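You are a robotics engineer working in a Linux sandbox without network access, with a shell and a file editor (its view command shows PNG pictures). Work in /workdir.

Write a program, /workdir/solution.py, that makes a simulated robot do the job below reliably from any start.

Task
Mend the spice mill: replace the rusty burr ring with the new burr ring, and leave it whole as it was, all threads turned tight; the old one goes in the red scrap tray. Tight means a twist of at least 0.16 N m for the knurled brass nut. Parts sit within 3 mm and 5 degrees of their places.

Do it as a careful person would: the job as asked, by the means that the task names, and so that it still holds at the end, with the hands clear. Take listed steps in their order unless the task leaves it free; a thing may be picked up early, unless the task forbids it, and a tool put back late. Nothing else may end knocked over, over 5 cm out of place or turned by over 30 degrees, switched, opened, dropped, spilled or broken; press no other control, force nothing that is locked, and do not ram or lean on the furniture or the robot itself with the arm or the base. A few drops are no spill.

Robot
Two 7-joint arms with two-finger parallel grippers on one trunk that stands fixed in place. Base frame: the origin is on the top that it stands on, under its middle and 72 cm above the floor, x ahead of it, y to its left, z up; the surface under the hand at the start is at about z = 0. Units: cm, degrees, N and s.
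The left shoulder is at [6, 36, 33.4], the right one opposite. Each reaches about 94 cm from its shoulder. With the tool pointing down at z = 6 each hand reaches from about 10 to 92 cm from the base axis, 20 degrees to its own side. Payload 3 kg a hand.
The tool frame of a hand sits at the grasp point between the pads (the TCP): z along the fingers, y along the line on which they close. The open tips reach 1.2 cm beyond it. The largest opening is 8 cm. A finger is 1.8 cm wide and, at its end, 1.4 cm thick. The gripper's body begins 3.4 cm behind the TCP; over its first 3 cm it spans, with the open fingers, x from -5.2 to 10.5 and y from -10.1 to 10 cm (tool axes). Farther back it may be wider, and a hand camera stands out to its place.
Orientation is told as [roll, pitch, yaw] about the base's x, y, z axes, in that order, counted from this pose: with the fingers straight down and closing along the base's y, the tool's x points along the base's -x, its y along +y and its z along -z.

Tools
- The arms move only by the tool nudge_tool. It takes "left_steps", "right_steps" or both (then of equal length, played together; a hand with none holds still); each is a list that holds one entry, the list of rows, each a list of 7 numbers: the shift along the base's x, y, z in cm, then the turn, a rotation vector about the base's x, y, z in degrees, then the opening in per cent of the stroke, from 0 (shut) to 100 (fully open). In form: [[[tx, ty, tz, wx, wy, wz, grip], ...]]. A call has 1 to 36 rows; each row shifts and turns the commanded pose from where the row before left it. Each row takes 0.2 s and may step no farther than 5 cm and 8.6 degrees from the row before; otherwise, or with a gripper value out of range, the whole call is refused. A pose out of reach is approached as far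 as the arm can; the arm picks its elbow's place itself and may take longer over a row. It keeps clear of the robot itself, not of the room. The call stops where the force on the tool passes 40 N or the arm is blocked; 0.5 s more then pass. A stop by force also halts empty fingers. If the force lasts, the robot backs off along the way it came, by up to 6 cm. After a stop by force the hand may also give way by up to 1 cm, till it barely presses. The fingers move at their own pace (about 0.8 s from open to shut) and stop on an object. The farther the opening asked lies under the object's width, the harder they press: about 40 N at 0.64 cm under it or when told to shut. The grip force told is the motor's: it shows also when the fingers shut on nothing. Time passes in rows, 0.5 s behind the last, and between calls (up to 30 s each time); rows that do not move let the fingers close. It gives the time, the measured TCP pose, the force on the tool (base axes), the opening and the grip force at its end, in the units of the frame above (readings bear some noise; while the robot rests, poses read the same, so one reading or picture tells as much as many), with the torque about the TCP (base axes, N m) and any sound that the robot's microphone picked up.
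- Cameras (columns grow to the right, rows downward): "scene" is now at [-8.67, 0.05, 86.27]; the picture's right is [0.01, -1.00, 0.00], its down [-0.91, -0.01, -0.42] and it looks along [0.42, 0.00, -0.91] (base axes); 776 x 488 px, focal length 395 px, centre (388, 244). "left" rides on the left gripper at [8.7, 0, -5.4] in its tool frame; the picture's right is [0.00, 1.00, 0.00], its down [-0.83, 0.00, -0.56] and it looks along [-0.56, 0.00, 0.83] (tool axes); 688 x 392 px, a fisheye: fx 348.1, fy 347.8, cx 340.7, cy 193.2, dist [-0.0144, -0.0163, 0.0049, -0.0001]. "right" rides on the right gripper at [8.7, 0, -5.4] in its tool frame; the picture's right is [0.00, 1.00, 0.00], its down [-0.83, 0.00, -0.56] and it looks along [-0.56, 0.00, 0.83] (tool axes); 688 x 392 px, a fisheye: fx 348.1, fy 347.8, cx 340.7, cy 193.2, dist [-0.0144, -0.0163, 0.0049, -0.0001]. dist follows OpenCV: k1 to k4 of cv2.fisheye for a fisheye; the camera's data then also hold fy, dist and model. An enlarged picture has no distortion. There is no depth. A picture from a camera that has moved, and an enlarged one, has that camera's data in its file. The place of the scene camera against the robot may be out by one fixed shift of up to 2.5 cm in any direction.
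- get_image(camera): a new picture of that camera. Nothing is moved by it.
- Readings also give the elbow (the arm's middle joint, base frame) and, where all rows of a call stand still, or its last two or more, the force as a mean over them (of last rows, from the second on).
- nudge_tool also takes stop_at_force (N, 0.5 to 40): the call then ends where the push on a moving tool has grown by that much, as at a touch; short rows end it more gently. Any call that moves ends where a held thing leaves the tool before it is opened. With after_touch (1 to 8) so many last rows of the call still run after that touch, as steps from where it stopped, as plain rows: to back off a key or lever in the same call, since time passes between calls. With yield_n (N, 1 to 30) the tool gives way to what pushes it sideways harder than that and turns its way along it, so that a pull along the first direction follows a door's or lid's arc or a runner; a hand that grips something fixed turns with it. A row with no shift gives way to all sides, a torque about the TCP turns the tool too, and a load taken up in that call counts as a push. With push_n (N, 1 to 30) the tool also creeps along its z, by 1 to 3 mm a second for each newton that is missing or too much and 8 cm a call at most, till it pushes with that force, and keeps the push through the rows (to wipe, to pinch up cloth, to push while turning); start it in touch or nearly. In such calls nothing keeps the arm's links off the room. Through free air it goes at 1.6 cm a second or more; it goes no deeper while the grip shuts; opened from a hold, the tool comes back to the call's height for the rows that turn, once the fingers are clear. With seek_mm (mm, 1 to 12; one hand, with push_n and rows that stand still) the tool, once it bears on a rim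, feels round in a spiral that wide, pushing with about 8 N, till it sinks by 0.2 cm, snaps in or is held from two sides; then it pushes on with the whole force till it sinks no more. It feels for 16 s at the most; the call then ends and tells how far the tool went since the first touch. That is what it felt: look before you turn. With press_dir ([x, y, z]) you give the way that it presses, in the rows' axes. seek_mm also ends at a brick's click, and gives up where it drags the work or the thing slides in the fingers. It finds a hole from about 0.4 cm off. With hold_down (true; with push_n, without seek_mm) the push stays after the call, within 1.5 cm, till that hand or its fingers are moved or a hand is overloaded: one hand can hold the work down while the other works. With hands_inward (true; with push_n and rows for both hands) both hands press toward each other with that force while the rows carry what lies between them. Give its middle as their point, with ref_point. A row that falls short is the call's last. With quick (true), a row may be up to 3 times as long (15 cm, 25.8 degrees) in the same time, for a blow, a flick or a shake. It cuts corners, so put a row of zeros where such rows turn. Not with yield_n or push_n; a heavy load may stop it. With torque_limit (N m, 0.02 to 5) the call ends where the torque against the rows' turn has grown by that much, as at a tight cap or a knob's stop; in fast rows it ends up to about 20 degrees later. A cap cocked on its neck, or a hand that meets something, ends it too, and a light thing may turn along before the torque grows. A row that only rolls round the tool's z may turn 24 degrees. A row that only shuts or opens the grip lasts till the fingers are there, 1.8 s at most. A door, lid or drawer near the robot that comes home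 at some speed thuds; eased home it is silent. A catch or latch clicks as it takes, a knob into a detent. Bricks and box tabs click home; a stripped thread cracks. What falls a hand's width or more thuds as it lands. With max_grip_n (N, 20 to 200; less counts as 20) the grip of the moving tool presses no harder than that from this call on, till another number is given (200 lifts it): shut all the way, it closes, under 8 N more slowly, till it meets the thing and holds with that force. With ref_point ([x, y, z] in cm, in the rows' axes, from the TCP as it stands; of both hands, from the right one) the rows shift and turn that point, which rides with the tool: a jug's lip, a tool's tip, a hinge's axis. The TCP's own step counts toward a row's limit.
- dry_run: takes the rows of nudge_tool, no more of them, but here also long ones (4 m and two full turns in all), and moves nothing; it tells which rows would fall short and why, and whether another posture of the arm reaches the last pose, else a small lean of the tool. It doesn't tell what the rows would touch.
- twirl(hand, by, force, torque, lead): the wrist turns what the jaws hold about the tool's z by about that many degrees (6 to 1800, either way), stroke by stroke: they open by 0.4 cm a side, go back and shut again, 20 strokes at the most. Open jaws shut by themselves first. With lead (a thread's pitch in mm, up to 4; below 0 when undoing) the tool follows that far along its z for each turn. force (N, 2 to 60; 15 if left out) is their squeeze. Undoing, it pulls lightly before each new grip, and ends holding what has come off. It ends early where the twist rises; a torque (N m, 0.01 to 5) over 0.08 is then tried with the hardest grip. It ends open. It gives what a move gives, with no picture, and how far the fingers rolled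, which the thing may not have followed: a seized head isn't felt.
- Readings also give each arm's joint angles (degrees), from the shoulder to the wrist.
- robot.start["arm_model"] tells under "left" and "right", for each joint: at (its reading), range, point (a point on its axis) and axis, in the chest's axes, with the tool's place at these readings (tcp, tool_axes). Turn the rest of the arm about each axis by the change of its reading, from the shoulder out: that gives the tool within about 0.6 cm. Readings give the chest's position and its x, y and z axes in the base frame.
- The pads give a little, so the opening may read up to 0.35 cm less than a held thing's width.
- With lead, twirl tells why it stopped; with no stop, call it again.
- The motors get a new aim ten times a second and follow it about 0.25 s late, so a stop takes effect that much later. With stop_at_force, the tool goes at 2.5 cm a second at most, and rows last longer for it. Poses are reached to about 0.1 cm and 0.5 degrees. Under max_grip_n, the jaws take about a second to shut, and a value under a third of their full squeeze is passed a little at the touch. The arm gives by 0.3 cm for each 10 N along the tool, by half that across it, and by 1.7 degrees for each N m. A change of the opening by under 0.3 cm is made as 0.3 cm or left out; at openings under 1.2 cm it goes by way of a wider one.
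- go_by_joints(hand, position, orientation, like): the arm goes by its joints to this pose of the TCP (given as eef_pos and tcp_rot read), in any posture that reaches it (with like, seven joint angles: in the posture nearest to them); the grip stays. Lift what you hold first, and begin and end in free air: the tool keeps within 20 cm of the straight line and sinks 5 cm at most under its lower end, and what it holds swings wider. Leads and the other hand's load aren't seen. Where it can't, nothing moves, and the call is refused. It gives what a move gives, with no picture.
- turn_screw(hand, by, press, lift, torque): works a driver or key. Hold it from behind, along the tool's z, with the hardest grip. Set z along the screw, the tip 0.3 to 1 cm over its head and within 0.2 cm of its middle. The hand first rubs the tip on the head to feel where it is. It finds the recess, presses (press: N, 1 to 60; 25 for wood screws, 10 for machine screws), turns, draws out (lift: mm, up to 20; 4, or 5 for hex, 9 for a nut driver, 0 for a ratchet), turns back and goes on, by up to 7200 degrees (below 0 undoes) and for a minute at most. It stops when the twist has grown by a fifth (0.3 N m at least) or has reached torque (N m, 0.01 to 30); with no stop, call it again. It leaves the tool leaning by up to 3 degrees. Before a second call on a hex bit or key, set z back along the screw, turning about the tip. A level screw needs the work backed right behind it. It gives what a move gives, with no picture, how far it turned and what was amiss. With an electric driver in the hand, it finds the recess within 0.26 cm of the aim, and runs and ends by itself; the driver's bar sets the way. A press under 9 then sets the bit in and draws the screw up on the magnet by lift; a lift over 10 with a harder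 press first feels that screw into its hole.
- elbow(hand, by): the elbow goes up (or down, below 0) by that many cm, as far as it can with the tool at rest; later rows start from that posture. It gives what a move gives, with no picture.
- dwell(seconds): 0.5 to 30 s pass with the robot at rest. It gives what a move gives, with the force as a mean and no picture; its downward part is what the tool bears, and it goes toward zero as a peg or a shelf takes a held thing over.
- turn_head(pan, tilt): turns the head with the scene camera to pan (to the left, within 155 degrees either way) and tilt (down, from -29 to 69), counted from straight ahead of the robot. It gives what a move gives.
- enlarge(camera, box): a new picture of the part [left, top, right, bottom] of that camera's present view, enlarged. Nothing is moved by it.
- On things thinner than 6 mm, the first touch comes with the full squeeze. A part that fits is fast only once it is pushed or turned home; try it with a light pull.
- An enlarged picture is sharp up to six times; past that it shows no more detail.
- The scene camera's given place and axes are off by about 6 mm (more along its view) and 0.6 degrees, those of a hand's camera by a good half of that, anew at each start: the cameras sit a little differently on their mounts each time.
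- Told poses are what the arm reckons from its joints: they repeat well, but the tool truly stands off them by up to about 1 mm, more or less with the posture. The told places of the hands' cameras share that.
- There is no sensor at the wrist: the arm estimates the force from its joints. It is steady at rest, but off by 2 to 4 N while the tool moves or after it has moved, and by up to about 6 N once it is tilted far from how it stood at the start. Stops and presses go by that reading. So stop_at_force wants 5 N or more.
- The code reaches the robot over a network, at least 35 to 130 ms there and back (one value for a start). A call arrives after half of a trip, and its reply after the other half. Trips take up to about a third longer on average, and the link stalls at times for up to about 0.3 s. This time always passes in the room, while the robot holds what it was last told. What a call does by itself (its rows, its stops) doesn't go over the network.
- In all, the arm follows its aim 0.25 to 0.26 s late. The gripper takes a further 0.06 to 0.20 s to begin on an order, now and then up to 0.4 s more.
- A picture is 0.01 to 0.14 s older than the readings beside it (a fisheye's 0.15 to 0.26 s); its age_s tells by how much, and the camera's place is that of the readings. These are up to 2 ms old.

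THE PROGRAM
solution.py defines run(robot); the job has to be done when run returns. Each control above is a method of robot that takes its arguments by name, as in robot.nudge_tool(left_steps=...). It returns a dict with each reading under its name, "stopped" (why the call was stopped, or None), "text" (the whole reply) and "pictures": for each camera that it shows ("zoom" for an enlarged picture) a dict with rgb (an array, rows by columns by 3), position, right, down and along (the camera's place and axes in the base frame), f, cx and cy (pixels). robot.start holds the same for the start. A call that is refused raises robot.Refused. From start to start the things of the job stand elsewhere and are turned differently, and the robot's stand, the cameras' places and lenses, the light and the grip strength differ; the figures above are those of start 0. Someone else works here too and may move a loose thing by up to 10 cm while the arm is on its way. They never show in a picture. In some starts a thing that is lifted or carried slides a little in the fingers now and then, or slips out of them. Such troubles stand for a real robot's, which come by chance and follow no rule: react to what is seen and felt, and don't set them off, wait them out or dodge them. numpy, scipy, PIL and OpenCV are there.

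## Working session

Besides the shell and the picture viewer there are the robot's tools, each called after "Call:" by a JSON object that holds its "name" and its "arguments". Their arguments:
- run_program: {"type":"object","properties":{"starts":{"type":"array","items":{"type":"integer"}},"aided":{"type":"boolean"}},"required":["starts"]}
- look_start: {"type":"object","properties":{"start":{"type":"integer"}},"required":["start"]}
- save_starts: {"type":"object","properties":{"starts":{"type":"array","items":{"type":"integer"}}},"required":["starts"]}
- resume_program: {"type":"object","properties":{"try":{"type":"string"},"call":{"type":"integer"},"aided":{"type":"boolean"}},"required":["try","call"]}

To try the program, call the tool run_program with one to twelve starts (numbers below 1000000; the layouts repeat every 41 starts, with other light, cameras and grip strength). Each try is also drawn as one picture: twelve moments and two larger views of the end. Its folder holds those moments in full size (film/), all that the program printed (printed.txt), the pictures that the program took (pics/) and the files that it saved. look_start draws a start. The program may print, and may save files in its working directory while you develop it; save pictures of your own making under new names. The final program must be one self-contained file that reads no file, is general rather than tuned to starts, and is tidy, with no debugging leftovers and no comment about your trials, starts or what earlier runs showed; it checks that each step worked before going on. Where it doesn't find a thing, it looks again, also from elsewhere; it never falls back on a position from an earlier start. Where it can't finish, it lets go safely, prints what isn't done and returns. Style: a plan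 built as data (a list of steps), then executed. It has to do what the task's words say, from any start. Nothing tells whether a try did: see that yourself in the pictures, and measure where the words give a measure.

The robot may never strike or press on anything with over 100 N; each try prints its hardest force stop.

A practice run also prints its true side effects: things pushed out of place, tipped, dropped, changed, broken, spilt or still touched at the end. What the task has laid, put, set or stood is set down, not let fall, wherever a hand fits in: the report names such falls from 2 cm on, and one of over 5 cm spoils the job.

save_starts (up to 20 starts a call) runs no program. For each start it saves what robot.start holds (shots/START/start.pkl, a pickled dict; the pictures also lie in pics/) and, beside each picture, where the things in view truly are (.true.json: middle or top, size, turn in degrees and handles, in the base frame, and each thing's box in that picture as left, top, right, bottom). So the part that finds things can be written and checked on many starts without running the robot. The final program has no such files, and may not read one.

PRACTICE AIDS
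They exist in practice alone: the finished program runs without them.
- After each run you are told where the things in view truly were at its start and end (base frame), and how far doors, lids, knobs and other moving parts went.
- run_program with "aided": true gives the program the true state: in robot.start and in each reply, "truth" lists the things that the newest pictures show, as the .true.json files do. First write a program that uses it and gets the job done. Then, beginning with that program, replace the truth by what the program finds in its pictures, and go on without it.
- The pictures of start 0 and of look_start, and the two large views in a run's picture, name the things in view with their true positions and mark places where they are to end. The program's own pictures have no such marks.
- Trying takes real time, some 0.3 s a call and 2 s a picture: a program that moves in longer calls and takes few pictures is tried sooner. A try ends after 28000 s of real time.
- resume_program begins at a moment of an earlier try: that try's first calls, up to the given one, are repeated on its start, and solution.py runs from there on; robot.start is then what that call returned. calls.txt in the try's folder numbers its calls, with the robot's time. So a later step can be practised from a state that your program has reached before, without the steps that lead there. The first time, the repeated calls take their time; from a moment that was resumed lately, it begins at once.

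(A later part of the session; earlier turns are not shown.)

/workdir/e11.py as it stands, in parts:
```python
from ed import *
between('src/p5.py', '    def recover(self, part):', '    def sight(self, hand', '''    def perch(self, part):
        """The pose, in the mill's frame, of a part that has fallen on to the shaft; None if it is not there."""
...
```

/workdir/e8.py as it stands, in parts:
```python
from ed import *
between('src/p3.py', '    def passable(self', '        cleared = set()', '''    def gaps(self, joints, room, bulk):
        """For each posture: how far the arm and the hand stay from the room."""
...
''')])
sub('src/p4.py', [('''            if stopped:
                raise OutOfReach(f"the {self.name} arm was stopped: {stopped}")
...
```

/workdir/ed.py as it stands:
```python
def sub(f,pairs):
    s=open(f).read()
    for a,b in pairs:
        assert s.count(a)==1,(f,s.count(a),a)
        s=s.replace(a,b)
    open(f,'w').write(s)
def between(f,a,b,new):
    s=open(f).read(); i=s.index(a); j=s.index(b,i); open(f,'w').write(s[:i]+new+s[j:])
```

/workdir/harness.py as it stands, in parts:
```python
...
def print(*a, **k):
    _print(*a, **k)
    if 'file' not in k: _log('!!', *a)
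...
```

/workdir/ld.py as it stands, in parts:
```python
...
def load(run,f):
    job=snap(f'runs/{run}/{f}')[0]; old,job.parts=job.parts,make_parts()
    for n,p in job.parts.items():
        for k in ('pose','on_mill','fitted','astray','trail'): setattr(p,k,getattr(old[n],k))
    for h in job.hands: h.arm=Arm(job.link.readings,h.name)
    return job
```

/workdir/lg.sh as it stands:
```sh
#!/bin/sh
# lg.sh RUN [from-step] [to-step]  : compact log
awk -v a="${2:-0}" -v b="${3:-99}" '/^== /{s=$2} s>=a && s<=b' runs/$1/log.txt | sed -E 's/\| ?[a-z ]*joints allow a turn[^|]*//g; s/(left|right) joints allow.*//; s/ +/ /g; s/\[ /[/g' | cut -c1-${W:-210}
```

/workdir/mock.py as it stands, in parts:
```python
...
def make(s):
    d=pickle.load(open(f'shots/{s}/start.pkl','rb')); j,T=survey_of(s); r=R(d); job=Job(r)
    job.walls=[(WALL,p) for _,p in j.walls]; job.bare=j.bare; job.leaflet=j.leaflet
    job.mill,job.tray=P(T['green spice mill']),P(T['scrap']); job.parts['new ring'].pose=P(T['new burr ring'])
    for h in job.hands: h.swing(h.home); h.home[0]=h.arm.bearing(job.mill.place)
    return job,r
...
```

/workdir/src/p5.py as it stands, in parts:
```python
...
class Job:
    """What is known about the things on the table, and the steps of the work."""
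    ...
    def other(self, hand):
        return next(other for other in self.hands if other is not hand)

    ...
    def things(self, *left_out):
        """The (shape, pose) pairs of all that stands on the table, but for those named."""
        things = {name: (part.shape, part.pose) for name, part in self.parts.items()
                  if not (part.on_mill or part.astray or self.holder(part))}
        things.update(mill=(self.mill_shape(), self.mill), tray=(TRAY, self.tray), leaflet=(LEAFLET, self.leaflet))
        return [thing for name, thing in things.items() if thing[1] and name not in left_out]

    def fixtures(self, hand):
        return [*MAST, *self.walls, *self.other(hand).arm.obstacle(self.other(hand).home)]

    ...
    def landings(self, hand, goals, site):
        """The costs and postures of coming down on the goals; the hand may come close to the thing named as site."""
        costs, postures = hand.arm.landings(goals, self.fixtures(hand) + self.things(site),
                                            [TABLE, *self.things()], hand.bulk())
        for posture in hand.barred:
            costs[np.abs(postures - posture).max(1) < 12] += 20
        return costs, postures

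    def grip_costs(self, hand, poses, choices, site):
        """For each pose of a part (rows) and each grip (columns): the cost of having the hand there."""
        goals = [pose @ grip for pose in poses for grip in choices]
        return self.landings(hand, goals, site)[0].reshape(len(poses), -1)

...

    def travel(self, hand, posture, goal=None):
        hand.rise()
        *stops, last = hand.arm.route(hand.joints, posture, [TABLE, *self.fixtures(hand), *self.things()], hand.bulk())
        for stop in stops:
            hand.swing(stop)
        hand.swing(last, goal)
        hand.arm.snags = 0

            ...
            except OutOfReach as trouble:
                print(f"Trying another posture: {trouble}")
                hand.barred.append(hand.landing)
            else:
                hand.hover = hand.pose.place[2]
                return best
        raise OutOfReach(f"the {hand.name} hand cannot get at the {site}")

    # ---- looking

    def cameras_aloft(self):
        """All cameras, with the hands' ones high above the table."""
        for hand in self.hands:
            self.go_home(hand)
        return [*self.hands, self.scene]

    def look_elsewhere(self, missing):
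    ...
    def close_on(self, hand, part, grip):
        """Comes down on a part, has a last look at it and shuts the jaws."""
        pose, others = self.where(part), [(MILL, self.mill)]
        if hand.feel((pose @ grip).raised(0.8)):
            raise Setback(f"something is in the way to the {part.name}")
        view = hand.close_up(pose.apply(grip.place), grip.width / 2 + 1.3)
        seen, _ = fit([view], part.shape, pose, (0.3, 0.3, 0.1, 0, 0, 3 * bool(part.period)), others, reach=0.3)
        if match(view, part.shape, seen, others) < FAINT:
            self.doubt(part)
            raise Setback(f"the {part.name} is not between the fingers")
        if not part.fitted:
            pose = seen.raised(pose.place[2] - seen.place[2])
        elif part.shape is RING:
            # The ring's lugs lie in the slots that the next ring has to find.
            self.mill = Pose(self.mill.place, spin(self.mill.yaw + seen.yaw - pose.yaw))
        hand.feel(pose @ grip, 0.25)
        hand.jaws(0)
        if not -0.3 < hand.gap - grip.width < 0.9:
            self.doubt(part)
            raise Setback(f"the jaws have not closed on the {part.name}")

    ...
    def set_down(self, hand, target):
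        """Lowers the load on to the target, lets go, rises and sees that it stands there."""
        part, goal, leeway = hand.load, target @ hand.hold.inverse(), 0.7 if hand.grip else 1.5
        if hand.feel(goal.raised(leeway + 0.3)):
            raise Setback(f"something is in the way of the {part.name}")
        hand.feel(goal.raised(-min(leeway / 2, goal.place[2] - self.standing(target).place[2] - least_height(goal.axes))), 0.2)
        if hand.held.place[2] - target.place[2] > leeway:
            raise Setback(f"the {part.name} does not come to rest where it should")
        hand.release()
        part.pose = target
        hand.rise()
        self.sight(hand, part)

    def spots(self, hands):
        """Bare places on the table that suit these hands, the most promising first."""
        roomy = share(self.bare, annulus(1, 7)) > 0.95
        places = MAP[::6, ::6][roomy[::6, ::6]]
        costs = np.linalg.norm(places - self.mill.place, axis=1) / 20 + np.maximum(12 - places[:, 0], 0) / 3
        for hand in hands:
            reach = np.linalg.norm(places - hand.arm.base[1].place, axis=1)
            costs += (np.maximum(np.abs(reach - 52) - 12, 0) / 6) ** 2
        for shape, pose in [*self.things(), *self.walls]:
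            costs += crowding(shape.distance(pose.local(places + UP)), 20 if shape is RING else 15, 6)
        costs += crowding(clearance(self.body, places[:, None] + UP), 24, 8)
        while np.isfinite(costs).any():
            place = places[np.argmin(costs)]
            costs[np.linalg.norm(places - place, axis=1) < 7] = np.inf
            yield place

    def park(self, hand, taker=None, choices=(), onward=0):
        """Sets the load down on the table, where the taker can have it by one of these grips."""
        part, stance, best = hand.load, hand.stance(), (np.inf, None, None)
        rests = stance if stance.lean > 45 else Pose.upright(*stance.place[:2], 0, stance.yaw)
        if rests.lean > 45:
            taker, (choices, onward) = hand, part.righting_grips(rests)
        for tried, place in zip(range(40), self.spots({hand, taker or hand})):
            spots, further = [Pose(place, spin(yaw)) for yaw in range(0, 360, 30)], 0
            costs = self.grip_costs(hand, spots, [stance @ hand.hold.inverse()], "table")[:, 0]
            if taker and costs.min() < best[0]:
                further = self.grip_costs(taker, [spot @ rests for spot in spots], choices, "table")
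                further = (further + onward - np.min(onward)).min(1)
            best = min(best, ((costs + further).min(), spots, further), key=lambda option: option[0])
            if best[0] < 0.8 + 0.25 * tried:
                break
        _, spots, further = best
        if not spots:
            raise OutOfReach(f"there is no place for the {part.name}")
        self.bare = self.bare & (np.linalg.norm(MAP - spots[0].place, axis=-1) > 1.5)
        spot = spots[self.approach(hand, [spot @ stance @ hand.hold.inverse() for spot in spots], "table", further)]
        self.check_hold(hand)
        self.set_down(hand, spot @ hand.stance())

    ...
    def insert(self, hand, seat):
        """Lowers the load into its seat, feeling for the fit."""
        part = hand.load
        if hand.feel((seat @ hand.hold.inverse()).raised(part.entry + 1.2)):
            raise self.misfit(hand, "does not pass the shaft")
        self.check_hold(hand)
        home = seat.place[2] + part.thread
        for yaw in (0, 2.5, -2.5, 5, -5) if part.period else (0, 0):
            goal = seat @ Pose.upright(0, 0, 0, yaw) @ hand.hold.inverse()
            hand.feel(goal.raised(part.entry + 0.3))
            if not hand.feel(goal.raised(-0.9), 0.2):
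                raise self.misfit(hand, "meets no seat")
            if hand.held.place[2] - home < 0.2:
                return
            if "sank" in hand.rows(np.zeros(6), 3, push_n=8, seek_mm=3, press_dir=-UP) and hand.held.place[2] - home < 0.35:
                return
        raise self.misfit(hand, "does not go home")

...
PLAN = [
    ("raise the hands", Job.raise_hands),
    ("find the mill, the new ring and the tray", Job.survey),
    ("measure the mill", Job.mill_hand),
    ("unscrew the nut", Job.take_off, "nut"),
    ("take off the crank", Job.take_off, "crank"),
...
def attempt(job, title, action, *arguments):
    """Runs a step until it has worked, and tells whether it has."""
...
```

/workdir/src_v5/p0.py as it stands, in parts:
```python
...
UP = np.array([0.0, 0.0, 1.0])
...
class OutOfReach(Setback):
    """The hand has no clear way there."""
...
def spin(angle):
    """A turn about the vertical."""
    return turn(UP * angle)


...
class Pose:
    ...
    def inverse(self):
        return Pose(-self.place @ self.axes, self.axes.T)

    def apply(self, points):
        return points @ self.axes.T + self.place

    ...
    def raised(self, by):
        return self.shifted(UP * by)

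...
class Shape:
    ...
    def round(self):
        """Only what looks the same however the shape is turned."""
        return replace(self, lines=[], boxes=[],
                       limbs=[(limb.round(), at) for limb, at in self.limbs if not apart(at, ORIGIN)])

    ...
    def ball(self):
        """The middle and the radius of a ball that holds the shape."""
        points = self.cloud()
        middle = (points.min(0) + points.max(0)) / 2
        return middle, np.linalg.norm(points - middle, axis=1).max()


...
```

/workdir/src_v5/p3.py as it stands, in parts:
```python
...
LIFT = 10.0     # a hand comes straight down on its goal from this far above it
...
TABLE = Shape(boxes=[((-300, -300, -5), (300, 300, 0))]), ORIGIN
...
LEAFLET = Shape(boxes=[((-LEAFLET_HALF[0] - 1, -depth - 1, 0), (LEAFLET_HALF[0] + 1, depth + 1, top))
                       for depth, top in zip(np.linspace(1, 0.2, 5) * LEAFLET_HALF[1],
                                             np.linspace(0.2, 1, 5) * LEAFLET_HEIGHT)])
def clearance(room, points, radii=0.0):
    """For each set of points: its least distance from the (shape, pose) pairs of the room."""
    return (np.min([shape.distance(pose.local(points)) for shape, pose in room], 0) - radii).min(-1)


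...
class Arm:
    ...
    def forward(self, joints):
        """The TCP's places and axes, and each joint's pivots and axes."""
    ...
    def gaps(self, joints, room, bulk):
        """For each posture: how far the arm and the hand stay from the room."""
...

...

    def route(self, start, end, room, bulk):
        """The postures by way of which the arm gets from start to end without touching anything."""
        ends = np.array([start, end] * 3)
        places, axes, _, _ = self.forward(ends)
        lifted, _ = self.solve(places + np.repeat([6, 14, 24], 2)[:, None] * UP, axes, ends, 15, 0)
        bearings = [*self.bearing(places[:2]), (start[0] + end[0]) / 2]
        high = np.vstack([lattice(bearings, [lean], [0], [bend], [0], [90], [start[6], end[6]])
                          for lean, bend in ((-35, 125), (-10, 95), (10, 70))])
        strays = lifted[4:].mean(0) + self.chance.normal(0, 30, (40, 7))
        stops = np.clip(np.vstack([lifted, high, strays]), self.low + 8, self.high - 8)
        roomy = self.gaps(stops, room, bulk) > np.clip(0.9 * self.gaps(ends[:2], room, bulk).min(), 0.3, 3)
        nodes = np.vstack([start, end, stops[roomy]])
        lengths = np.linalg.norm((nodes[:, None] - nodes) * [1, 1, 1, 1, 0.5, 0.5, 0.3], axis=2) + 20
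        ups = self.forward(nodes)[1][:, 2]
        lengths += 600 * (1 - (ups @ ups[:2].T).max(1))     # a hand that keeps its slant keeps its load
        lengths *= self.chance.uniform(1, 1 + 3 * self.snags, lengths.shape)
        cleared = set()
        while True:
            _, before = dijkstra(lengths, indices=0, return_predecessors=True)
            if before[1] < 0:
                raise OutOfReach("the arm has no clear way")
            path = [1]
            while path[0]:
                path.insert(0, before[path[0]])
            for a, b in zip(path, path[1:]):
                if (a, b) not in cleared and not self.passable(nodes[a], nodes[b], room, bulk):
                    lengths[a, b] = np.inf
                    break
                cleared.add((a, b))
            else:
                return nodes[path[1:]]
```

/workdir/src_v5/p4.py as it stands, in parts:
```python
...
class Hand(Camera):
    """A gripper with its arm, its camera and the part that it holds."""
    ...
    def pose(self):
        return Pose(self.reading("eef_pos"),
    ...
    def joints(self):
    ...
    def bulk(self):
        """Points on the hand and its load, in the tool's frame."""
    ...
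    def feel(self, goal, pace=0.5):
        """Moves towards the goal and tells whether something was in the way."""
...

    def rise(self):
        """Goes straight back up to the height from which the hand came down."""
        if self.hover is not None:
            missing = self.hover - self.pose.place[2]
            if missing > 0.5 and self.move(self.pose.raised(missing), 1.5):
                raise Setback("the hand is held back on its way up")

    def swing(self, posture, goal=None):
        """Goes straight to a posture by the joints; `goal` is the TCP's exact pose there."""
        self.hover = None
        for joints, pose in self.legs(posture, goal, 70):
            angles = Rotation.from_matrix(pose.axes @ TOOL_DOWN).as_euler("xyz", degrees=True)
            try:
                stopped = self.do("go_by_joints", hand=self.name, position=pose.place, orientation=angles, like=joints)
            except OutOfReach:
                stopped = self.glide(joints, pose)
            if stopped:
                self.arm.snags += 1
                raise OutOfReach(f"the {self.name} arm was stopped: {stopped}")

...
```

```bash
cd /workdir && W=200 ./lg.sh 041_start208 4 4 | grep -v 'enlarge\|get_image\|dwell\|evidence\|> identify\|locate_tipped\|fit (\|locate (' | cut -c1-170 | sed -n 8,100p; W=200 ./lg.sh 041_start208 10 10 | grep -B14 -A3 'does not pass' | grep -v 'enlarge\|get_image\|dwell' | cut -c1-200
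```

```text
 match 0.65
 #87 t309 nudge l {'stop_at_force': 7.0} [38.37, -19.26, 16.14] [0.0, 0.0, -99.1] F [0.5, 3.1, 2.0] gap 4.5 
 #88 t310 nudge l [38.38, -19.27, 16.15] [-0.2, 0.4, -99.1] F [0.4, 3.6, 2.1] gap 2.52 
 #89 t312 nudge l [38.37, -19.23, 26.26] [-0.2, 0.5, -99.1] F [-0.7, -0.5, -2.7] gap 2.52 
> check_hold left
 locate_held (38.36 -19.25 24.84|-99.1^0.5) -> (38.36 -19.28 24.91|-99.0^5.7) q 0.77
 hold: tcp in part (-0.15 0.02 1.33|-0.2^5.3) tilt -5.1
> park left
 #92 t316 go_by l [17.53, -14.39, 11.85] [-1.1, -5.0, -177.3] F [0.9, 1.0, -0.6] gap 0.0 q [52 18 24 133 -5 33 -99] d2 heard: thud | stopped (left hand): the held thing l
!! take off the crank: the crank has slipped out of the fingers
> recover crank
> hunt crank (17.38 -14.38 10.52|-177.2^0.2) 
 -> (19.72 -19.31 1.29|-3.9^87.6) lean 92 way 56 q 0.47
 #95 t350 cpu40.3 go_by l [34.9, -5.77, 57.67] [0.0, -5.2, -55.3] F [-0.8, -1.3, -1.5] gap 0.0 q [52 -10 2 95 0 90 0] d3 
 #96 t353 go_by l [18.36, 15.31, 72.18] [0.2, 21.7, -59.2] F [1.4, 1.9, -1.1] gap 0.0 q [59 -20 0 75 0 147 0] d0 
 -> (20.77 -17.91 1.24|155.1^88.2) lean 88 way -128 q 0.52
 -> (20.53 -18.11 1.42|-42.7^85.2) lean 95 way -128 q 0.56
 -> (20.37 -17.25 1.43|-42.2^85.3) lean 95 way -129 q 0.61
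> pick left crank 
 #103 t387 cpu103.6 nudge l [18.36, 15.31, 72.17] [0.1, 21.8, -59.2] F [1.2, 1.9, -1.0] gap 4.1 
 #104 t393 go_by l [46.02, 4.81, 57.65] [-0.6, 5.0, 136.3] F [-2.2, -0.2, 1.6] gap 4.1 q [40 -10 -2 95 0 90 -185] d2 
 #105 t395 go_by l [38.93, -7.79, 24.42] [-13.5, -22.7, 102.1] F [0.0, 2.2, 1.0] gap 4.1 q [28 18 34 110 -30 76 -185] d0 
 #106 t397 go_by l [12.86, -14.57, 11.52] [0.1, -9.9, 50.9] F [1.3, 2.3, 0.0] gap 4.1 q [17 45 69 126 -58 61 -186] d1 
 #107 t398 nudge l [12.88, -14.57, 11.52] [0.1, -9.9, 50.9] F [1.3, 2.4, 0.0] gap 8.0 
 #110 t400 nudge l [12.88, -14.57, 11.51] [0.1, -9.9, 50.9] F [1.4, 2.3, 0.0] gap 4.1 
 -> (20.35 -18.20 1.44|42.4^89.3) lean 91 way -122 q 0.56
 #111 t433 cpu33.0 go_by l [36.05, -7.91, 33.38] [0.9, 18.5, -158.4] F [0.5, 0.6, -1.6] gap 4.1 q [20 -6 39 125 -18 57 -89] d4 
 #112 t435 go_by l [12.61, -16.43, 12.06] [-2.9, 4.4, -122.1] F [-0.8, 1.4, 2.5] gap 4.1 q [66 19 16 128 -9 40 -33] d2 
 #113 t437 nudge l [12.6, -16.42, 12.05] [-2.9, 4.4, -122.0] F [-0.4, 2.0, 2.0] gap 8.0 
 #116 t439 nudge l [12.6, -16.42, 12.05] [-2.9, 4.4, -122.0] F [-0.4, 2.0, 1.8] gap 4.1 
 -> (20.47 -18.14 1.37|-122.8^89.6) lean 90 way -127 q 0.44
!! take off the crank: the left hand cannot get at the crank
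> recover crank
> hunt crank (20.47 -18.14 2.00|-122.8^89.6) 
 -> (20.42 -18.10 1.34|-136.6^89.3) lean 89 way -124 q 0.69
> pick left crank 
 #119 t501 cpu37.9 nudge l [12.6, -16.42, 12.05] [-2.9, 4.4, -122.0] F [-0.5, 2.0, 1.8] gap 4.1 
 #120 t502 go_by l [12.72, -15.98, 11.47] [-0.1, 8.4, -124.3] F [-0.2, -1.2, 0.6] gap 4.1 q [69 20 14 127 -16 41 -29] d2 
 #121 t503 nudge l [12.75, -16.0, 11.53] [-0.1, 8.4, -124.3] F [0.6, 0.5, 0.8] gap 8.0 
 #124 t505 nudge l [12.75, -16.0, 11.53] [-0.1, 8.4, -124.3] F [0.5, 0.6, 0.6] gap 4.1 
 -> (20.49 -18.15 1.34|-117.3^88.9) lean 91 way -127 q 0.43
 #125 t540 cpu31.8 nudge l {'stop_at_force': 7.0} [12.92, -15.62, 2.48] [3.7, 10.1, -126.0] F [-1.3, 1.2, 4.1] gap 4.1 
 match 0.47
 #128 t542 nudge l {'stop_at_force': 7.0} [12.86, -15.85, 1.56] [3.5, 10.6, -123.8] F [1.0, 2.1, 3.6] gap 4.1 stopped in row 4 (left hand): the force on the tool changed 
 #129 t544 nudge l [12.86, -15.85, 1.56] [3.5, 10.6, -123.8] F [0.8, 1.8, 3.2] gap 2.2 
 #130 t546 nudge l [12.86, -15.8, 11.49] [3.5, 10.4, -124.0] F [-0.1, 0.3, -0.5] gap 2.2 
> check_hold left
 locate_held (20.50 -17.97 11.99|-114.0^88.8) -> (20.54 -18.41 10.97|-139.1^89.4) q 0.73
 truth steel cra [16.3, -17.6, 11.1] 145.0^90;
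!! take off the crank: the crank has slid in the fingers
> park left
 #133 t557 cpu6.4 go_by l [19.77, -9.22, 13.09] [0.0, -28.2, 120.0] F [0.2, -0.1, 0.8] gap 2.2 q [68 20 4 121 5 66 -172] d3 
> check_hold left
 locate_held (13.63 -14.09 10.97|28.0^51.0) -> (13.71 -14.06 10.89|26.2^52.9) q 0.72
 truth steel cra [16.4, -11.2, 12.3] 28.0^53;
 hold: tcp in part (7.80 -0.74 1.95|92.3^81.0) tilt -80.7
> set_down left (13.66 -14.15 1.04|26.1^53.0)
 #136 t562 nudge l {'stop_at_force': 7.0} [19.71, -9.43, 5.13] [0.0, -28.1, 120.1] F [0.2, 2.1, 1.4] gap 2.2 
 #137 t566 nudge l {'stop_at_force': 7.0} [19.76, -9.3, 2.9] [0.5, -27.9, 119.6] F [1.0, 2.9, -1.1] gap 2.2 stopped in row 14 (left hand): the force on the tool changed b
 #138 t567 nudge l [19.74, -9.33, 2.89] [0.5, -27.9, 119.6] F [1.3, 3.3, -0.4] gap 4.1 
 #139 t569 nudge l [19.72, -9.29, 13.12] [0.1, -27.7, 119.8] F [-0.8, 2.6, 0.2] gap 4.1 
 #140 t570 nudge l [19.7, -9.29, 13.13] [0.1, -27.7, 119.8] F [-0.8, 2.6, -0.4] gap 8.0 
 #143 t572 nudge l [19.71, -9.3, 13.13] [0.1, -27.7, 119.8] F [-0.6, 2.6, -0.5] gap 4.1 
 -> (13.25 -13.99 1.30|116.9^90.0) lean 90 way 118 q 0.75
> check_hold left
 locate_held (22.17 -25.94 9.99|0.4^0.3) -> (22.13 -26.06 9.97|0.4^0.3) q 0.83
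 hold: tcp in part (0.04 0.12 1.42|-120.0^0.0) tilt 0.0
 #372 t1002 go_by l [22.28, -25.94, 17.46] [0.1, 0.3, -119.6] F [-0.4, 1.4, -1.7] gap 2.55 q [55 28 22 106 -14 49 -35] d0 
 #373 t1006 go_by l [38.5, -19.34, 27.63] [-0.2, 0.0, 141.4] F [-1.3, -0.4, -2.1] gap 2.55 q [58 19 2 101 -1 60 -158] d3 
> check_hold left
 locate_held (38.40 -19.27 26.18|-99.1^0.2) -> (38.41 -19.28 26.19|-99.1^0.2) q 0.83
 hold: tcp in part (0.03 0.10 1.41|-120.0^0.0) tilt 0.0
 locate (38.39 -19.25 0.00|-99.0^0.0) r3 -> (38.35 -19.25 0.08|-99.0^0.0) q 0.59
> insert left (38.39 -19.25 16.20|-99.0^0.0)
 #378 t1010 nudge l {'stop_at_force': 7.0} [38.53, -19.26, 26.15] [-0.2, 0.0, 140.9] F [-0.7, -1.8, -1.1] gap 2.55 stopped in row 5 (left hand): the force on the tool changed by as much as was asked; 
!! screw the nut on tight: the nut does not pass the shaft
 #379 t1011 nudge l [38.45, -19.34, 27.67] [-0.2, 0.0, 140.9] F [-0.3, 1.0, 0.6] gap 2.55 
> park left
 #380 t1013 go_by l [25.1, -8.02, 11.44] [-0.1, 0.1, 179.7] F [1.5, -0.1, 1.2] gap 2.55 q [90 13 -22 141 10 27 -121] d4 
```

```bash
cd /workdir && grep -c 'in the way\|does not pass' runs/03[1-9]*/log.txt runs/041*/log.txt | grep -v ':0'; cat > mock3.py <<'E'
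exec(open('mock.py').read().split("if __name__")[0])
import os
C=[]
_sw=Hand.swing
def sw(s,posture,goal=None):
    if s.load:
        J=np.linspace(s.joints,posture,20); p,a,_,_=s.arm.forward(J); mid=s.hold.apply(s.load.shape.ball()[0]); m=p+a@mid
        C.append((s.load.name,m))
    return _sw(s,posture,goal)
Hand.swing=sw
Job.gauge=lambda s,h:None
def trial(s):
    t0=time.time(); job,r=make(s); C.clear()
    ok=all(attempt(job,*st) for st in PLAN[2:])
    out={}
    for n,m in C:
        o=out.setdefault(n,[0,0,99,0]); d=np.linalg.norm(np.diff(m,axis=0),axis=1); o[0]+=d.sum(); o[1]=max(o[1],m[:,2].max()); o[3]+=(d*m[1:,2]).sum()/20
        o[2]=min(o[2],float(clearance([(LEAFLET,job.leaflet),*job.walls,*job.body],m*[1,1,0]+UP)))
    print(s,'OK' if ok else 'FAIL',' '.join(r.log),'|',' '.join('%s L%.0f H%.0f g%.0f'%(n[:3],*o[:3]) for n,o in out.items()),flush=True)
    pickle.dump((ok,out,r.log),open('/tmp/m3_%s_%d.pkl'%(os.environ.get('TAG','a'),s),'wb'))
for s in map(int,sys.argv[1:]):
    try: trial(s)
    except Exception: print(s,traceback.format_exc()[-700:])
E
cat > mock3.sh <<'E'
#!/bin/bash
export OMP_NUM_THREADS=1 TAG=$1; shift; A=(); B=(); i=0
for s in "$@"; do if ((i++%2)); then B+=($s); else A+=($s); fi; done
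python mock3.py ${A[@]} > /tmp/mA.txt 2>&1 & python mock3.py ${B[@]} > /tmp/mB.txt 2>&1; wait; cat /tmp/mA.txt /tmp/mB.txt | uniq -c | sed 's/^ *1 //' | sort -n > /tmp/m3_$TAG.txt
python - <<P
import pickle,glob,numpy as np
R=[pickle.load(open(f,'rb')) for f in glob.glob('/tmp/m3_${TAG}_*.pkl')]
print(len(R),'ok',sum(r[0] for r in R),'picks',np.mean([sum(':' in x for x in r[2]) for r in R]),'awkward',sum(sum('[' in x for x in r[2]) for r in R))
for n in ('nut','crank','hopper','rusty ring','new ring'):
    a=np.array([r[1][n] for r in R if n in r[1]]); print(n,'L %.0f H %.0f gap %.1f LH %.0f'%tuple(a.mean(0)),'maxH %.0f'%a[:,1].max(),'gap<8:',(a[:,2]<8).sum())
P
E
chmod +x mock3.sh; time ./mock3.sh a $(seq 0 39); cut -c1-250 /tmp/m3_a.txt
```

```text
runs/036_start138/log.txt:7
runs/041_start208/log.txt:1
40 ok 40 picks 8.975 awkward 13
nut L 63 H 30 gap 12.1 LH 70 maxH 57 gap<8: 4
crank L 68 H 29 gap 11.2 LH 76 maxH 58 gap<8: 6
hopper L 90 H 33 gap 8.6 LH 120 maxH 55 gap<8: 14
rusty ring L 87 H 30 gap 8.7 LH 100 maxH 57 gap<8: 15
new ring L 78 H 31 gap 8.8 LH 90 maxH 56 gap<8: 15
0 OK r:nut (34,1) r:cra (42,21) r:hop (31,28) r:rus45 (38,-31) r:new45 r:hop r:cra r:nut | nut L49 H27 g15 cra L56 H27 g13 hop L53 H28 g18 rus L66 H26 g8 new L45 H26 g18
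Trying another posture: the arm has no clear way
Trying another posture: the arm has no clear way
put the new ring in the mill: the left hand cannot get at the mill
1 OK r:nut (34,-2) r:cra (46,-14) r:hop (34,25) r:rus44 (14,-12) [new  3] r:new45 (61,-14) r:new44 r:hop r:cra r:nut | nut L52 H27 g12 cra L101 H27 g9 hop L56 H28 g12 rus L38 H26 g13 new L147 H35 g0
2 OK l:nut (43,-20) l:cra (32,-20) l:hop (22,1) l:rus45 (42,-38) l:new44 l:hop l:cra l:nut | nut L67 H27 g8 cra L58 H27 g13 hop L58 H28 g8 rus L49 H26 g15 new L33 H25 g15
3 OK l:nut (22,-26) l:cra (16,-14) l:hop (31,-29) l:rus45 (19,0) r:rus22 (57,-42) l:new45 l:hop l:cra l:nut | nut L53 H27 g12 cra L71 H33 g13 hop L51 H28 g17 rus L117 H26 g6 new L29 H25 g12
      4 Trying another posture: the arm has no clear way
4 OK l:nut (28,-2) l:cra (18,-8) l:hop (40,-14) l:rus44 (22,4) r:rus45 (48,-48) l:new45 l:hop l:cra l:nut | nut L73 H33 g13 cra L66 H33 g15 hop L57 H27 g10 rus L133 H35 g6 new L37 H26 g11
5 OK r:nut (37,4) r:cra (43,-9) r:hop (37,19) r:rus44 (21,-12) r:new45 (46,-23) r:new45 r:hop r:cra r:nut | nut L53 H27 g13 cra L73 H27 g13 hop L54 H28 g10 rus L40 H26 g16 new L137 H26 g5
6 OK l:nut (22,-23) l:cra (36,-18) l:hop (13,-14) l:rus45 (52,-31) l:new45 l:hop l:cra l:nut | nut L69 H33 g13 cra L43 H27 g11 hop L85 H36 g13 rus L46 H26 g7 new L38 H26 g17
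7 OK l:nut (19,1) l:cra (43,-21) l:hop (28,-26) l:rus45 (44,-40) l:new-14 (13,-14) l:new44 l:hop l:cra l:nut | nut L46 H27 g9 cra L40 H27 g13 hop L59 H28 g9 rus L49 H26 g9 new L82 H30 g9
8 OK l:nut (31,4) l:cra (45,15) l:hop (61,13) l:rus45 (19,0) r:rus45 (34,-42) [new  3] l:new-27 (46,31) l:new45 l:hop l:cra l:nut | nut L50 H27 g15 cra L99 H27 g7 hop L150 H37 g0 rus L108 H36 g9 new L160 H40 g2
9 OK r:nut (34,7) r:cra (34,-8) r:hop (55,-14) r:rus45 (17,-7) r:new45 r:hop r:cra r:nut | nut L68 H27 g11 cra L100 H27 g3 hop L215 H55 g0 rus L55 H26 g13 new L46 H34 g14
10 OK l:nut (31,4) l:cra (46,14) l:hop (61,13) l:rus44 (19,0) r:rus54 (27,-53) l:new-13 (46,31) l:new44 l:hop l:cra l:nut | nut L55 H27 g15 cra L97 H27 g6 hop L165 H55 g0 rus L122 H26 g10 new L195 H56 g0
11 OK r:nut (40,-14) r:cra (35,-5) r:hop (55,-11) r:rus44 (12,-16) r:new22 (46,-29) r:new45 r:hop r:cra r:nut | nut L69 H27 g13 cra L45 H27 g12 hop L116 H37 g3 rus L33 H26 g11 new L117 H26 g6
12 OK l:nut (19,-11) l:cra (24,-24) l:hop (13,-17) l:rus45 (13,1) r:rus-28 (45,-47) l:new45 l:hop l:cra l:nut | nut L59 H33 g13 cra L46 H27 g14 hop L67 H28 g10 rus L133 H35 g8 new L30 H20 g13
13 OK l:nut (28,1) l:cra (33,-4) l:hop [tabl 3] (16,-2) l:rus45 (43,-18) l:new44 l:hop l:cra l:nut | nut L47 H27 g13 cra L57 H27 g10 hop L83 H36 g11 rus L33 H26 g14 new L30 H25 g16
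14 OK r:nut (37,25) r:cra (27,30) r:hop (19,7) r:rus45 (12,-12) r:new-13 (46,28) r:new45 r:hop r:cra r:nut | nut L43 H27 g12 cra L53 H27 g10 hop L74 H36 g12 rus L41 H26 g9 new L156 H56 g2
15 OK l:nut (22,-14) l:cra (37,-17) l:hop (10,-14) l:rus45 (39,-27) l:new-27 (28,-20) l:new45 l:hop l:cra l:nut | nut L64 H33 g9 cra L41 H27 g10 hop L231 H55 g0 rus L42 H26 g9 new L122 H43 g0
16 OK l:nut (16,-11) l:cra (19,-22) l:hop (19,1) l:rus45 [tabl 4] (37,31) r:rus-27 (45,-47) r:new45 (40,22) l:new44 [mill 22] l:hop l:cra l:nut | nut L50 H27 g12 cra L51 H27 g9 hop L78 H28 g6 rus L226 H57 g0 new L192 H54 g0
17 OK l:nut (40,-20) l:cra (30,-28) l:hop (13,-14) l:rus45 (13,7) r:rus45 (56,-41) r:new45 (16,10) l:new44 l:hop l:cra l:nut | nut L62 H27 g14 cra L40 H27 g16 hop L56 H28 g13 rus L146 H35 g2 new L133 H35 g4
18 OK l:nut (28,-26) l:cra (40,-27) l:hop (22,-17) l:rus45 (48,-39) [new  3] l:new45 l:hop l:cra l:nut | nut L69 H33 g11 cra L41 H27 g13 hop L55 H28 g11 rus L42 H26 g11 new L40 H26 g11
19 OK l:nut (34,-14) l:cra (34,1) l:hop (19,-14) l:rus45 (40,16) r:rus45 (24,-61) [new  3] l:new22 (43,16) l:new45 l:hop l:cra l:nut | nut L56 H27 g14 cra L91 H27 g12 hop L73 H28 g15 rus L216 H35 g0 new L162 H35 g1
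20 OK r:nut (34,10) r:cra (33,27) r:hop (37,-2) r:rus45 (33,-24) r:new45 r:hop r:cra r:nut | nut L48 H27 g11 cra L104 H41 g13 hop L74 H28 g10 rus L53 H26 g13 new L37 H26 g13
21 OK l:nut (19,-8) l:cra (30,-27) l:hop (49,-14) l:rus44 (50,-34) l:new44 l:hop l:cra l:nut | nut L69 H33 g14 cra L42 H27 g13 hop L53 H28 g7 rus L40 H26 g13 new L32 H26 g11
22 OK l:nut (31,4) l:cra (50,22) l:hop (64,16) l:rus44 (37,16) r:rus45 (28,-65) [new  3] l:new45 l:hop l:cra l:nut | nut L49 H27 g14 cra L117 H27 g2 hop L186 H55 g0 rus L168 H53 g0 new L51 H26 g3
23 OK l:nut (13,-14) l:cra (48,-20) l:hop (19,-2) l:rus44 (42,-30) l:new0 (22,-26) l:new45 l:hop l:cra l:nut | nut L79 H41 g13 cra L44 H27 g8 hop L58 H28 g11 rus L35 H26 g14 new L40 H26 g12
24 OK l:nut (28,4) l:cra (20,-22) l:hop (34,-8) l:rus45 (48,-32) l:new44 l:hop l:cra l:nut | nut L48 H27 g10 cra L50 H27 g10 hop L59 H28 g11 rus L52 H26 g11 new L24 H20 g13
25 OK l:nut (16,-11) l:cra (39,-20) l:hop (10,-17) l:rus45 (57,-31) [new  3] l:new45 [hopp 3] l:hop l:cra l:nut | nut L189 H57 g0 cra L53 H27 g11 hop L219 H55 g0 rus L45 H26 g11 new L62 H44 g10
26 OK l:nut (19,-23) l:cra (16,-9) l:hop (28,-29) l:rus45 (48,-35) l:new0 (25,-2) l:new45 l:hop l:cra l:nut | nut L48 H27 g10 cra L98 H41 g9 hop L52 H28 g10 rus L32 H26 g9 new L44 H25 g9
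27 OK l:nut (28,1) l:cra (40,11) l:hop (55,16) l:rus45 (28,-42) l:new0 (25,-8) l:new44 l:hop l:cra l:nut | nut L58 H27 g15 cra L98 H27 g10 hop L157 H37 g0 rus L32 H26 g12 new L45 H25 g9
28 OK l:nut (22,-8) l:cra (15,-11) l:hop (40,-20) l:rus45 (13,1) r:rus-27 (52,-40) r:new45 (13,4) l:new45 l:hop l:cra l:nut | nut L49 H27 g13 cra L142 H58 g0 hop L87 H36 g10 rus L142 H35 g3 new L116 H26 g6
29 OK l:nut (37,-5) l:cra (28,-2) l:hop (40,10) l:rus45 (55,10) r:rus22 (39,-44) l:new45 l:hop l:cra l:nut | nut L51 H27 g18 cra L62 H27 g20 hop L91 H28 g13 rus L170 H35 g0 new L36 H25 g8
30 OK l:nut (25,-2) l:cra (38,-19) l:hop (22,-11) l:rus45 (28,7) r:rus0 (61,-42) l:new45 l:hop l:cra l:nut | nut L56 H27 g13 cra L43 H27 g17 hop L56 H27 g13 rus L114 H29 g6 new L33 H26 g9
31 OK l:nut (19,-11) l:cra (20,-22) l:hop (49,-17) l:rus45 (25,0) r:rus22 (43,-48) [new  3] l:new44 l:hop l:cra l:nut | nut L50 H27 g17 cra L44 H27 g12 hop L54 H28 g8 rus L107 H34 g11 new L47 H34 g17
32 OK l:nut (31,1) l:cra (19,-10) l:hop (40,-8) l:rus45 (19,0) r:rus45 (54,-55) l:new44 l:hop l:cra l:nut | nut L65 H27 g13 cra L75 H27 g15 hop L63 H27 g10 rus L147 H35 g7 new L29 H25 g16
33 OK l:nut (31,4) l:cra (43,14) l:hop (37,-5) l:rus44 (19,1) r:rus54 (21,-57) l:new0 (58,22) l:new45 l:hop l:cra l:nut | nut L53 H27 g16 cra L84 H27 g11 hop L56 H28 g10 rus L140 H33 g1 new L182 H35 g0
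34 OK l:nut (43,-17) l:cra (23,-25) l:hop (34,-5) l:rus44 (43,-26) r:rus44 (41,-45) l:new44 l:hop l:cra l:nut | nut L78 H33 g12 cra L50 H27 g11 hop L81 H37 g7 rus L60 H26 g14 new L28 H26 g17
35 OK l:nut [tabl 3] (40,-26) l:cra (29,-26) l:hop (31,-14) l:rus45 (40,-35) r:rus21 (50,-43) l:new45 l:hop l:cra [nut 3] l:nut | nut L63 H27 g7 cra L45 H27 g13 hop L83 H36 g6 rus L60 H26 g5 new L34 H21 g13
36 OK l:nut (16,-8) l:cra (34,-32) l:hop (34,-17) l:rus45 (52,-26) r:rus44 (43,-48) l:new22 (43,-35) l:new45 l:hop l:cra l:nut | nut L159 H51 g2 cra L106 H41 g17 hop L82 H36 g9 rus L65 H26 g7 new L51 H25 g10
37 OK l:nut (31,1) l:cra (42,5) l:hop (34,-14) l:rus45 (40,19) r:rus44 (28,-64) l:new-13 (43,22) l:new45 l:hop l:cra l:nut | nut L53 H27 g15 cra L82 H27 g8 hop L56 H28 g11 rus L201 H36 g0 new L174 H50 g0
38 OK r:nut (37,1) r:cra (48,-8) r:hop (64,-11) r:rus45 (23,-14) r:new-13 (31,28) r:new44 r:hop r:cra r:nut | nut L53 H27 g16 cra L76 H27 g13 hop L149 H37 g1 rus L41 H26 g18 new L45 H25 g10
39 OK l:nut (31,-5) l:cra (33,-28) l:hop (37,-20) l:rus44 (52,-34) r:new21 (25,4) l:new45 l:hop l:cra l:nut | nut L47 H27 g13 cra L40 H27 g14 hop L57 H28 g17 rus L49 H26 g16 new L63 H25 g9
real	7m24.711s
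user	14m7.176s
sys	0m2.368s
```

```bash
cd /workdir && cp -r src src_v6 && python - <<'E'
from ed import *
sub('src/p3.py', [('''    def route(self, start, end, room, bulk):
        """The postures by way of which the arm gets from start to end without touching anything."""
''','''    def route(self, start, end, room, bulk, laden):
        """The cost of a way from start to end on which the arm touches nothing, and the postures along it."""
'''),
('''        lengths = np.linalg.norm((nodes[:, None] - nodes) * [1, 1, 1, 1, 0.5, 0.5, 0.3], axis=2) + 20
        ups = self.forward(nodes)[1][:, 2]
        lengths += 600 * (1 - (ups @ ups[:2].T).max(1))     # a hand that keeps its slant keeps its load
        lengths *= self.chance.uniform(1, 1 + 3 * self.snags, lengths.shape)
''','''        places, axes, _, _ = self.forward(nodes)
        lengths = np.linalg.norm((nodes[:, None] - nodes) * [1, 1, 1, 1, 0.5, 0.5, 0.3], axis=2) / 400 + 0.05
        lengths += 1.5 * (1 - (axes[:, 2] @ axes[:2, 2].T).max(1))    # the hand keeps its slant
        if laden:   # a load is carried no farther and no higher than need be
            lengths += np.linalg.norm(places[:, None] - places, axis=2) * (places[:, 2:] + places[:, 2]) / 1200
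        lengths *= self.chance.uniform(1, 1 + 3 * self.snags, lengths.shape)
'''),
('''            _, before = dijkstra(lengths, indices=0, return_predecessors=True)
            if before[1] < 0:
                raise OutOfReach("the arm has no clear way")
''','''            costs, before = dijkstra(lengths, indices=0, return_predecessors=True)
            if np.isinf(costs[1]):
                return np.inf, []
'''),
('''                return nodes[path[1:]]''','''                return costs[1], nodes[path[1:]]''')])
between('src/p5.py','    def travel(self, hand','    # ---- looking','''    def route(self, hand, posture):
        room = [TABLE, *self.fixtures(hand), *self.things()]
        return hand.arm.route(hand.joints, posture, room, hand.bulk(), bool(hand.load))

    def best_way(self, hand, goals, site, onward):
        """The least cost of getting above one of the goals, that goal's index and the postures on the way."""
        costs, postures = self.landings(hand, goals, site)
        costs = costs + onward + np.abs(postures - hand.joints).max(1) / 400
        best = np.inf, None, []
        for tried, index in enumerate(np.argsort(costs)[:8]):
            if costs[index] + 0.5 + 0.3 * tried < best[0]:
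                length, way = self.route(hand, postures[index])
                best = min(best, (costs[index] + length, index, way), key=lambda option: option[0])
        return best

    def go_home(self, hand):
        if not hand.at_home:
            hand.rise()
            hand.follow(self.route(hand, hand.home)[1])

    def approach(self, hand, goals, site, onward=0):
        """Takes the hand above the handiest of the goals and returns that one's index; `onward` adds to their costs."""
        self.go_home(self.other(hand))
        hand.rise()
        for _ in range(3):
            _, index, way = self.best_way(hand, goals, site, onward)
            if index is None:
                break
            hand.landing = way[-1]
            try:
                hand.follow(way, goals[index].raised(LIFT))
            except OutOfReach as trouble:
                print(f"Trying another posture: {trouble}")
                hand.barred.append(hand.landing)
            else:
                hand.hover = hand.pose.place[2]
                return index
        raise OutOfReach(f"the {hand.name} hand cannot get at the {site}")

''')
sub('src/p4.py', [('''    def swing(self, posture, goal=None):
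''','''    def follow(self, way, goal=None):
        """Goes from posture to posture; `goal` is the TCP's exact pose in the last one."""
        if not len(way):
            raise OutOfReach(f"the {self.name} arm has no clear way")
        for posture in way[:-1]:
            self.swing(posture)
        self.swing(way[-1], goal)
        self.arm.snags = 0

    def swing(self, posture, goal=None):
'''),
('''    def rise(self):
''','''    def blocked(self, goal):
        """Feels its way to the goal; as the force reading wavers, only a second stop counts."""
        return self.feel(goal) and self.feel(goal)

    def rise(self):
''')])
sub('src/p5.py', [('if hand.feel((pose @ grip).raised(0.8)):','if hand.blocked((pose @ grip).raised(0.8)):'),
('if hand.feel(goal.raised(leeway + 0.3)):','if hand.blocked(goal.raised(leeway + 0.3)):'),
('if hand.feel((seat @ hand.hold.inverse()).raised(part.entry + 1.2)):','if hand.blocked((seat @ hand.hold.inverse()).raised(part.entry + 1.2)):'),
('''        for tried, place in zip(range(40), self.spots({hand, taker or hand})):
            spots, further = [Pose(place, spin(yaw)) for yaw in range(0, 360, 30)], 0
            costs = self.grip_costs(hand, spots, [stance @ hand.hold.inverse()], "table")[:, 0]
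            if taker and costs.min() < best[0]:
                further = self.grip_costs(taker, [spot @ rests for spot in spots], choices, "table")
                further = (further + onward - np.min(onward)).min(1)
            best = min(best, ((costs + further).min(), spots, further), key=lambda option: option[0])
            if best[0] < 0.8 + 0.25 * tried:
                break
''','''        for tried, place in zip(range(40), self.spots({hand, taker or hand})):
            spots, further = [Pose(place, spin(yaw)) for yaw in range(0, 360, 30)], 0
            goals = [spot @ stance @ hand.hold.inverse() for spot in spots]
            if self.landings(hand, goals, "table")[0].min() < best[0] - 1:
                if taker:
                    further = self.grip_costs(taker, [spot @ rests for spot in spots], choices, "table")
                    further = (further + onward - np.min(onward)).min(1)
                cost = self.best_way(hand, goals, "table", further)[0]
                best = min(best, (cost, spots, further), key=lambda option: option[0])
            if best[0] < 2 + 0.25 * tried:
                break
'''),
('''axis=1) / 20 + np.maximum(12 - places[:, 0], 0) / 3''','''axis=1) / 12 + np.maximum(12 - places[:, 0], 0) / 3''')])
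E
grep -n 'travel\|\.route(' src/*.py harness.py mock*.py; time ./mock3.sh b 1 4 8 9 10 15 16 22 25 28 36 38; cut -c1-250 /tmp/m3_b.txt
```

```text
src/p5.py:187:        return hand.arm.route(hand.joints, posture, room, hand.bulk(), bool(hand.load))
src/p5.py:196:                length, way = self.route(hand, postures[index])
src/p5.py:203:            hand.follow(self.route(hand, hand.home)[1])
12 ok 12 picks 9.333333333333334 awkward 2
nut L 50 H 27 gap 13.0 LH 48 maxH 27 gap<8: 0
crank L 69 H 28 gap 8.2 LH 71 maxH 41 gap<8: 4
hopper L 55 H 27 gap 10.9 LH 60 maxH 28 gap<8: 1
rusty ring L 88 H 28 gap 9.1 LH 87 maxH 42 gap<8: 5
new ring L 70 H 28 gap 8.5 LH 71 maxH 44 gap<8: 6
put the new ring in the mill: the left hand cannot get at the mill
1 OK r:nut (34,-2) r:cra (34,10) r:hop (31,25) r:rus44 (14,-12) r:new-27 (40,-14) r:new45 r:hop r:cra r:nut | nut L52 H27 g12 cra L54 H27 g9 hop L53 H28 g15 rus L38 H26 g13 new L96 H26 g5
4 OK l:nut (28,-5) l:cra (19,-11) l:hop (40,-14) l:rus44 (16,0) r:rus44 (48,-48) l:new45 l:hop l:cra l:nut | nut L52 H27 g15 cra L60 H27 g14 hop L57 H27 g10 rus L111 H26 g11 new L37 H26 g11
8 OK l:nut (31,4) l:cra (45,10) l:hop (37,-23) l:rus45 (19,0) r:rus45 (34,-42) [new  3] l:new-27 (22,7) l:new45 l:hop l:cra l:nut | nut L50 H27 g15 cra L76 H27 g9 hop L51 H28 g11 rus L94 H25 g9 new L76 H23 g7
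9 OK r:nut (34,10) r:cra (34,-5) r:hop (40,19) r:rus45 (17,-7) r:new45 r:hop r:cra r:nut | nut L62 H27 g11 cra L86 H27 g3 hop L58 H27 g8 rus L55 H26 g13 new L35 H26 g14
10 OK l:nut (31,4) l:cra (44,13) l:hop (19,-2) l:rus44 (40,22) r:rus45 (27,-53) l:new-13 (55,28) l:new45 l:hop l:cra l:nut | nut L50 H27 g15 cra L71 H27 g5 hop L62 H27 g14 rus L148 H30 g7 new L159 H26 g11
15 OK l:nut (16,-11) l:cra (25,-20) l:hop (37,-14) l:rus44 (39,-27) l:new54 (19,-26) l:new45 l:hop l:cra l:nut | nut L48 H27 g9 cra L41 H27 g10 hop L54 H28 g9 rus L37 H26 g9 new L81 H44 g8
16 OK l:nut (19,-11) l:cra (16,-15) l:hop (43,-26) l:rus45 (19,13) r:rus22 (45,-47) r:new44 (22,16) l:new44 l:hop l:cra l:nut | nut L46 H27 g12 cra L63 H27 g9 hop L51 H28 g8 rus L143 H28 g3 new L149 H40 g0
22 OK l:nut (31,4) l:cra (50,22) l:hop (22,-26) l:rus45 (37,16) r:rus45 (28,-65) [new  3] l:new45 l:hop l:cra l:nut | nut L49 H27 g14 cra L112 H27 g2 hop L53 H28 g12 rus L161 H42 g2 new L32 H21 g5
25 OK l:nut (16,-11) l:cra (39,-20) l:hop (34,-29) l:rus45 (57,-31) l:new0 (28,-11) l:new45 l:hop l:cra l:nut | nut L50 H27 g11 cra L53 H27 g11 hop L51 H28 g11 rus L45 H26 g11 new L42 H25 g10
28 OK l:nut (22,-8) l:cra (36,-18) l:hop (31,-11) l:rus45 (22,4) r:rus44 (52,-40) l:new-13 (34,-35) l:new45 l:hop l:cra l:nut | nut L49 H27 g13 cra L47 H27 g10 hop L62 H28 g9 rus L119 H28 g5 new L34 H26 g15
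36 OK l:nut (16,-8) l:cra (34,-32) l:hop (34,-17) l:rus45 (52,-26) r:rus44 (43,-48) l:new22 (43,-35) l:new45 l:hop l:cra l:nut | nut L46 H27 g13 cra L97 H41 g4 hop L56 H28 g9 rus L65 H26 g7 new L47 H26 g10
38 OK r:nut (34,1) r:cra (48,-10) r:hop (25,28) r:rus45 (23,-14) r:new0 (43,10) r:new45 r:hop r:cra r:nut | nut L50 H27 g18 cra L72 H27 g12 hop L53 H28 g14 rus L39 H26 g18 new L51 H26 g5
real	5m21.529s
user	8m9.185s
sys	0m0.939s
```

```bash
cd /workdir && cat /tmp/mA.txt /tmp/mB.txt | grep -A1 'cannot' | cut -c1-100; cat > t71.py <<'E'
exec(open('mock3.py').read().split("def trial(s):")[0])
_bw=Job.best_way
def bw(s,hand,goals,site,onward):
    t=time.time(); r=_bw(s,hand,goals,site,onward)
    if r[1] is None and site=='mill':
        costs,postures=s.landings(hand,goals,site); room=[TABLE,*s.fixtures(hand),*s.things()]
        print('NOWAY',hand.name,hand.joints.round(),hand.pose.place,costs.round(1),postures.round(),'gaps',hand.arm.gaps(np.vstack([hand.joints,postures]),room,hand.bulk()),'%.1fs'%(time.time()-t))
    return r
Job.best_way=bw
job,r=make(16); print(job.mill.place,job.leaflet.place,job.leaflet.yaw)
ok=all(attempt(job,*st) for st in PLAN[2:8]); print(r.log)
E
OMP_NUM_THREADS=1 python t71.py
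```

```text
put the new ring in the mill: the left hand cannot get at the mill
16 OK l:nut (19,-11) l:cra (16,-15) l:hop (43,-26) l:rus45 (19,13) r:rus22 (45,-47) r:new44 (22,16) 
[ 31.5 -20.8   0. ] [50.5 -7.5  0. ] -42.0
NOWAY left [ 67.  -5.   3. 163. -38.  61. -19.] [22.  16.  12.5] [2.5 1. ] [[  57.   16.    3.  122. -107.    8.  -67.]
 [  61.   56.    2.   48.    8.  119.   14.]] gaps [3.556 2.476 2.476] 1.7s
put the new ring in the mill: the left hand cannot get at the mill
['l:nut', '(19,-11)', 'l:cra', '(16,-15)', 'l:hop', '(43,-26)', 'l:rus45', '(19,13)', 'r:rus22', '(45,-47)', 'r:new44', '(22,16)', 'l:new44']
```

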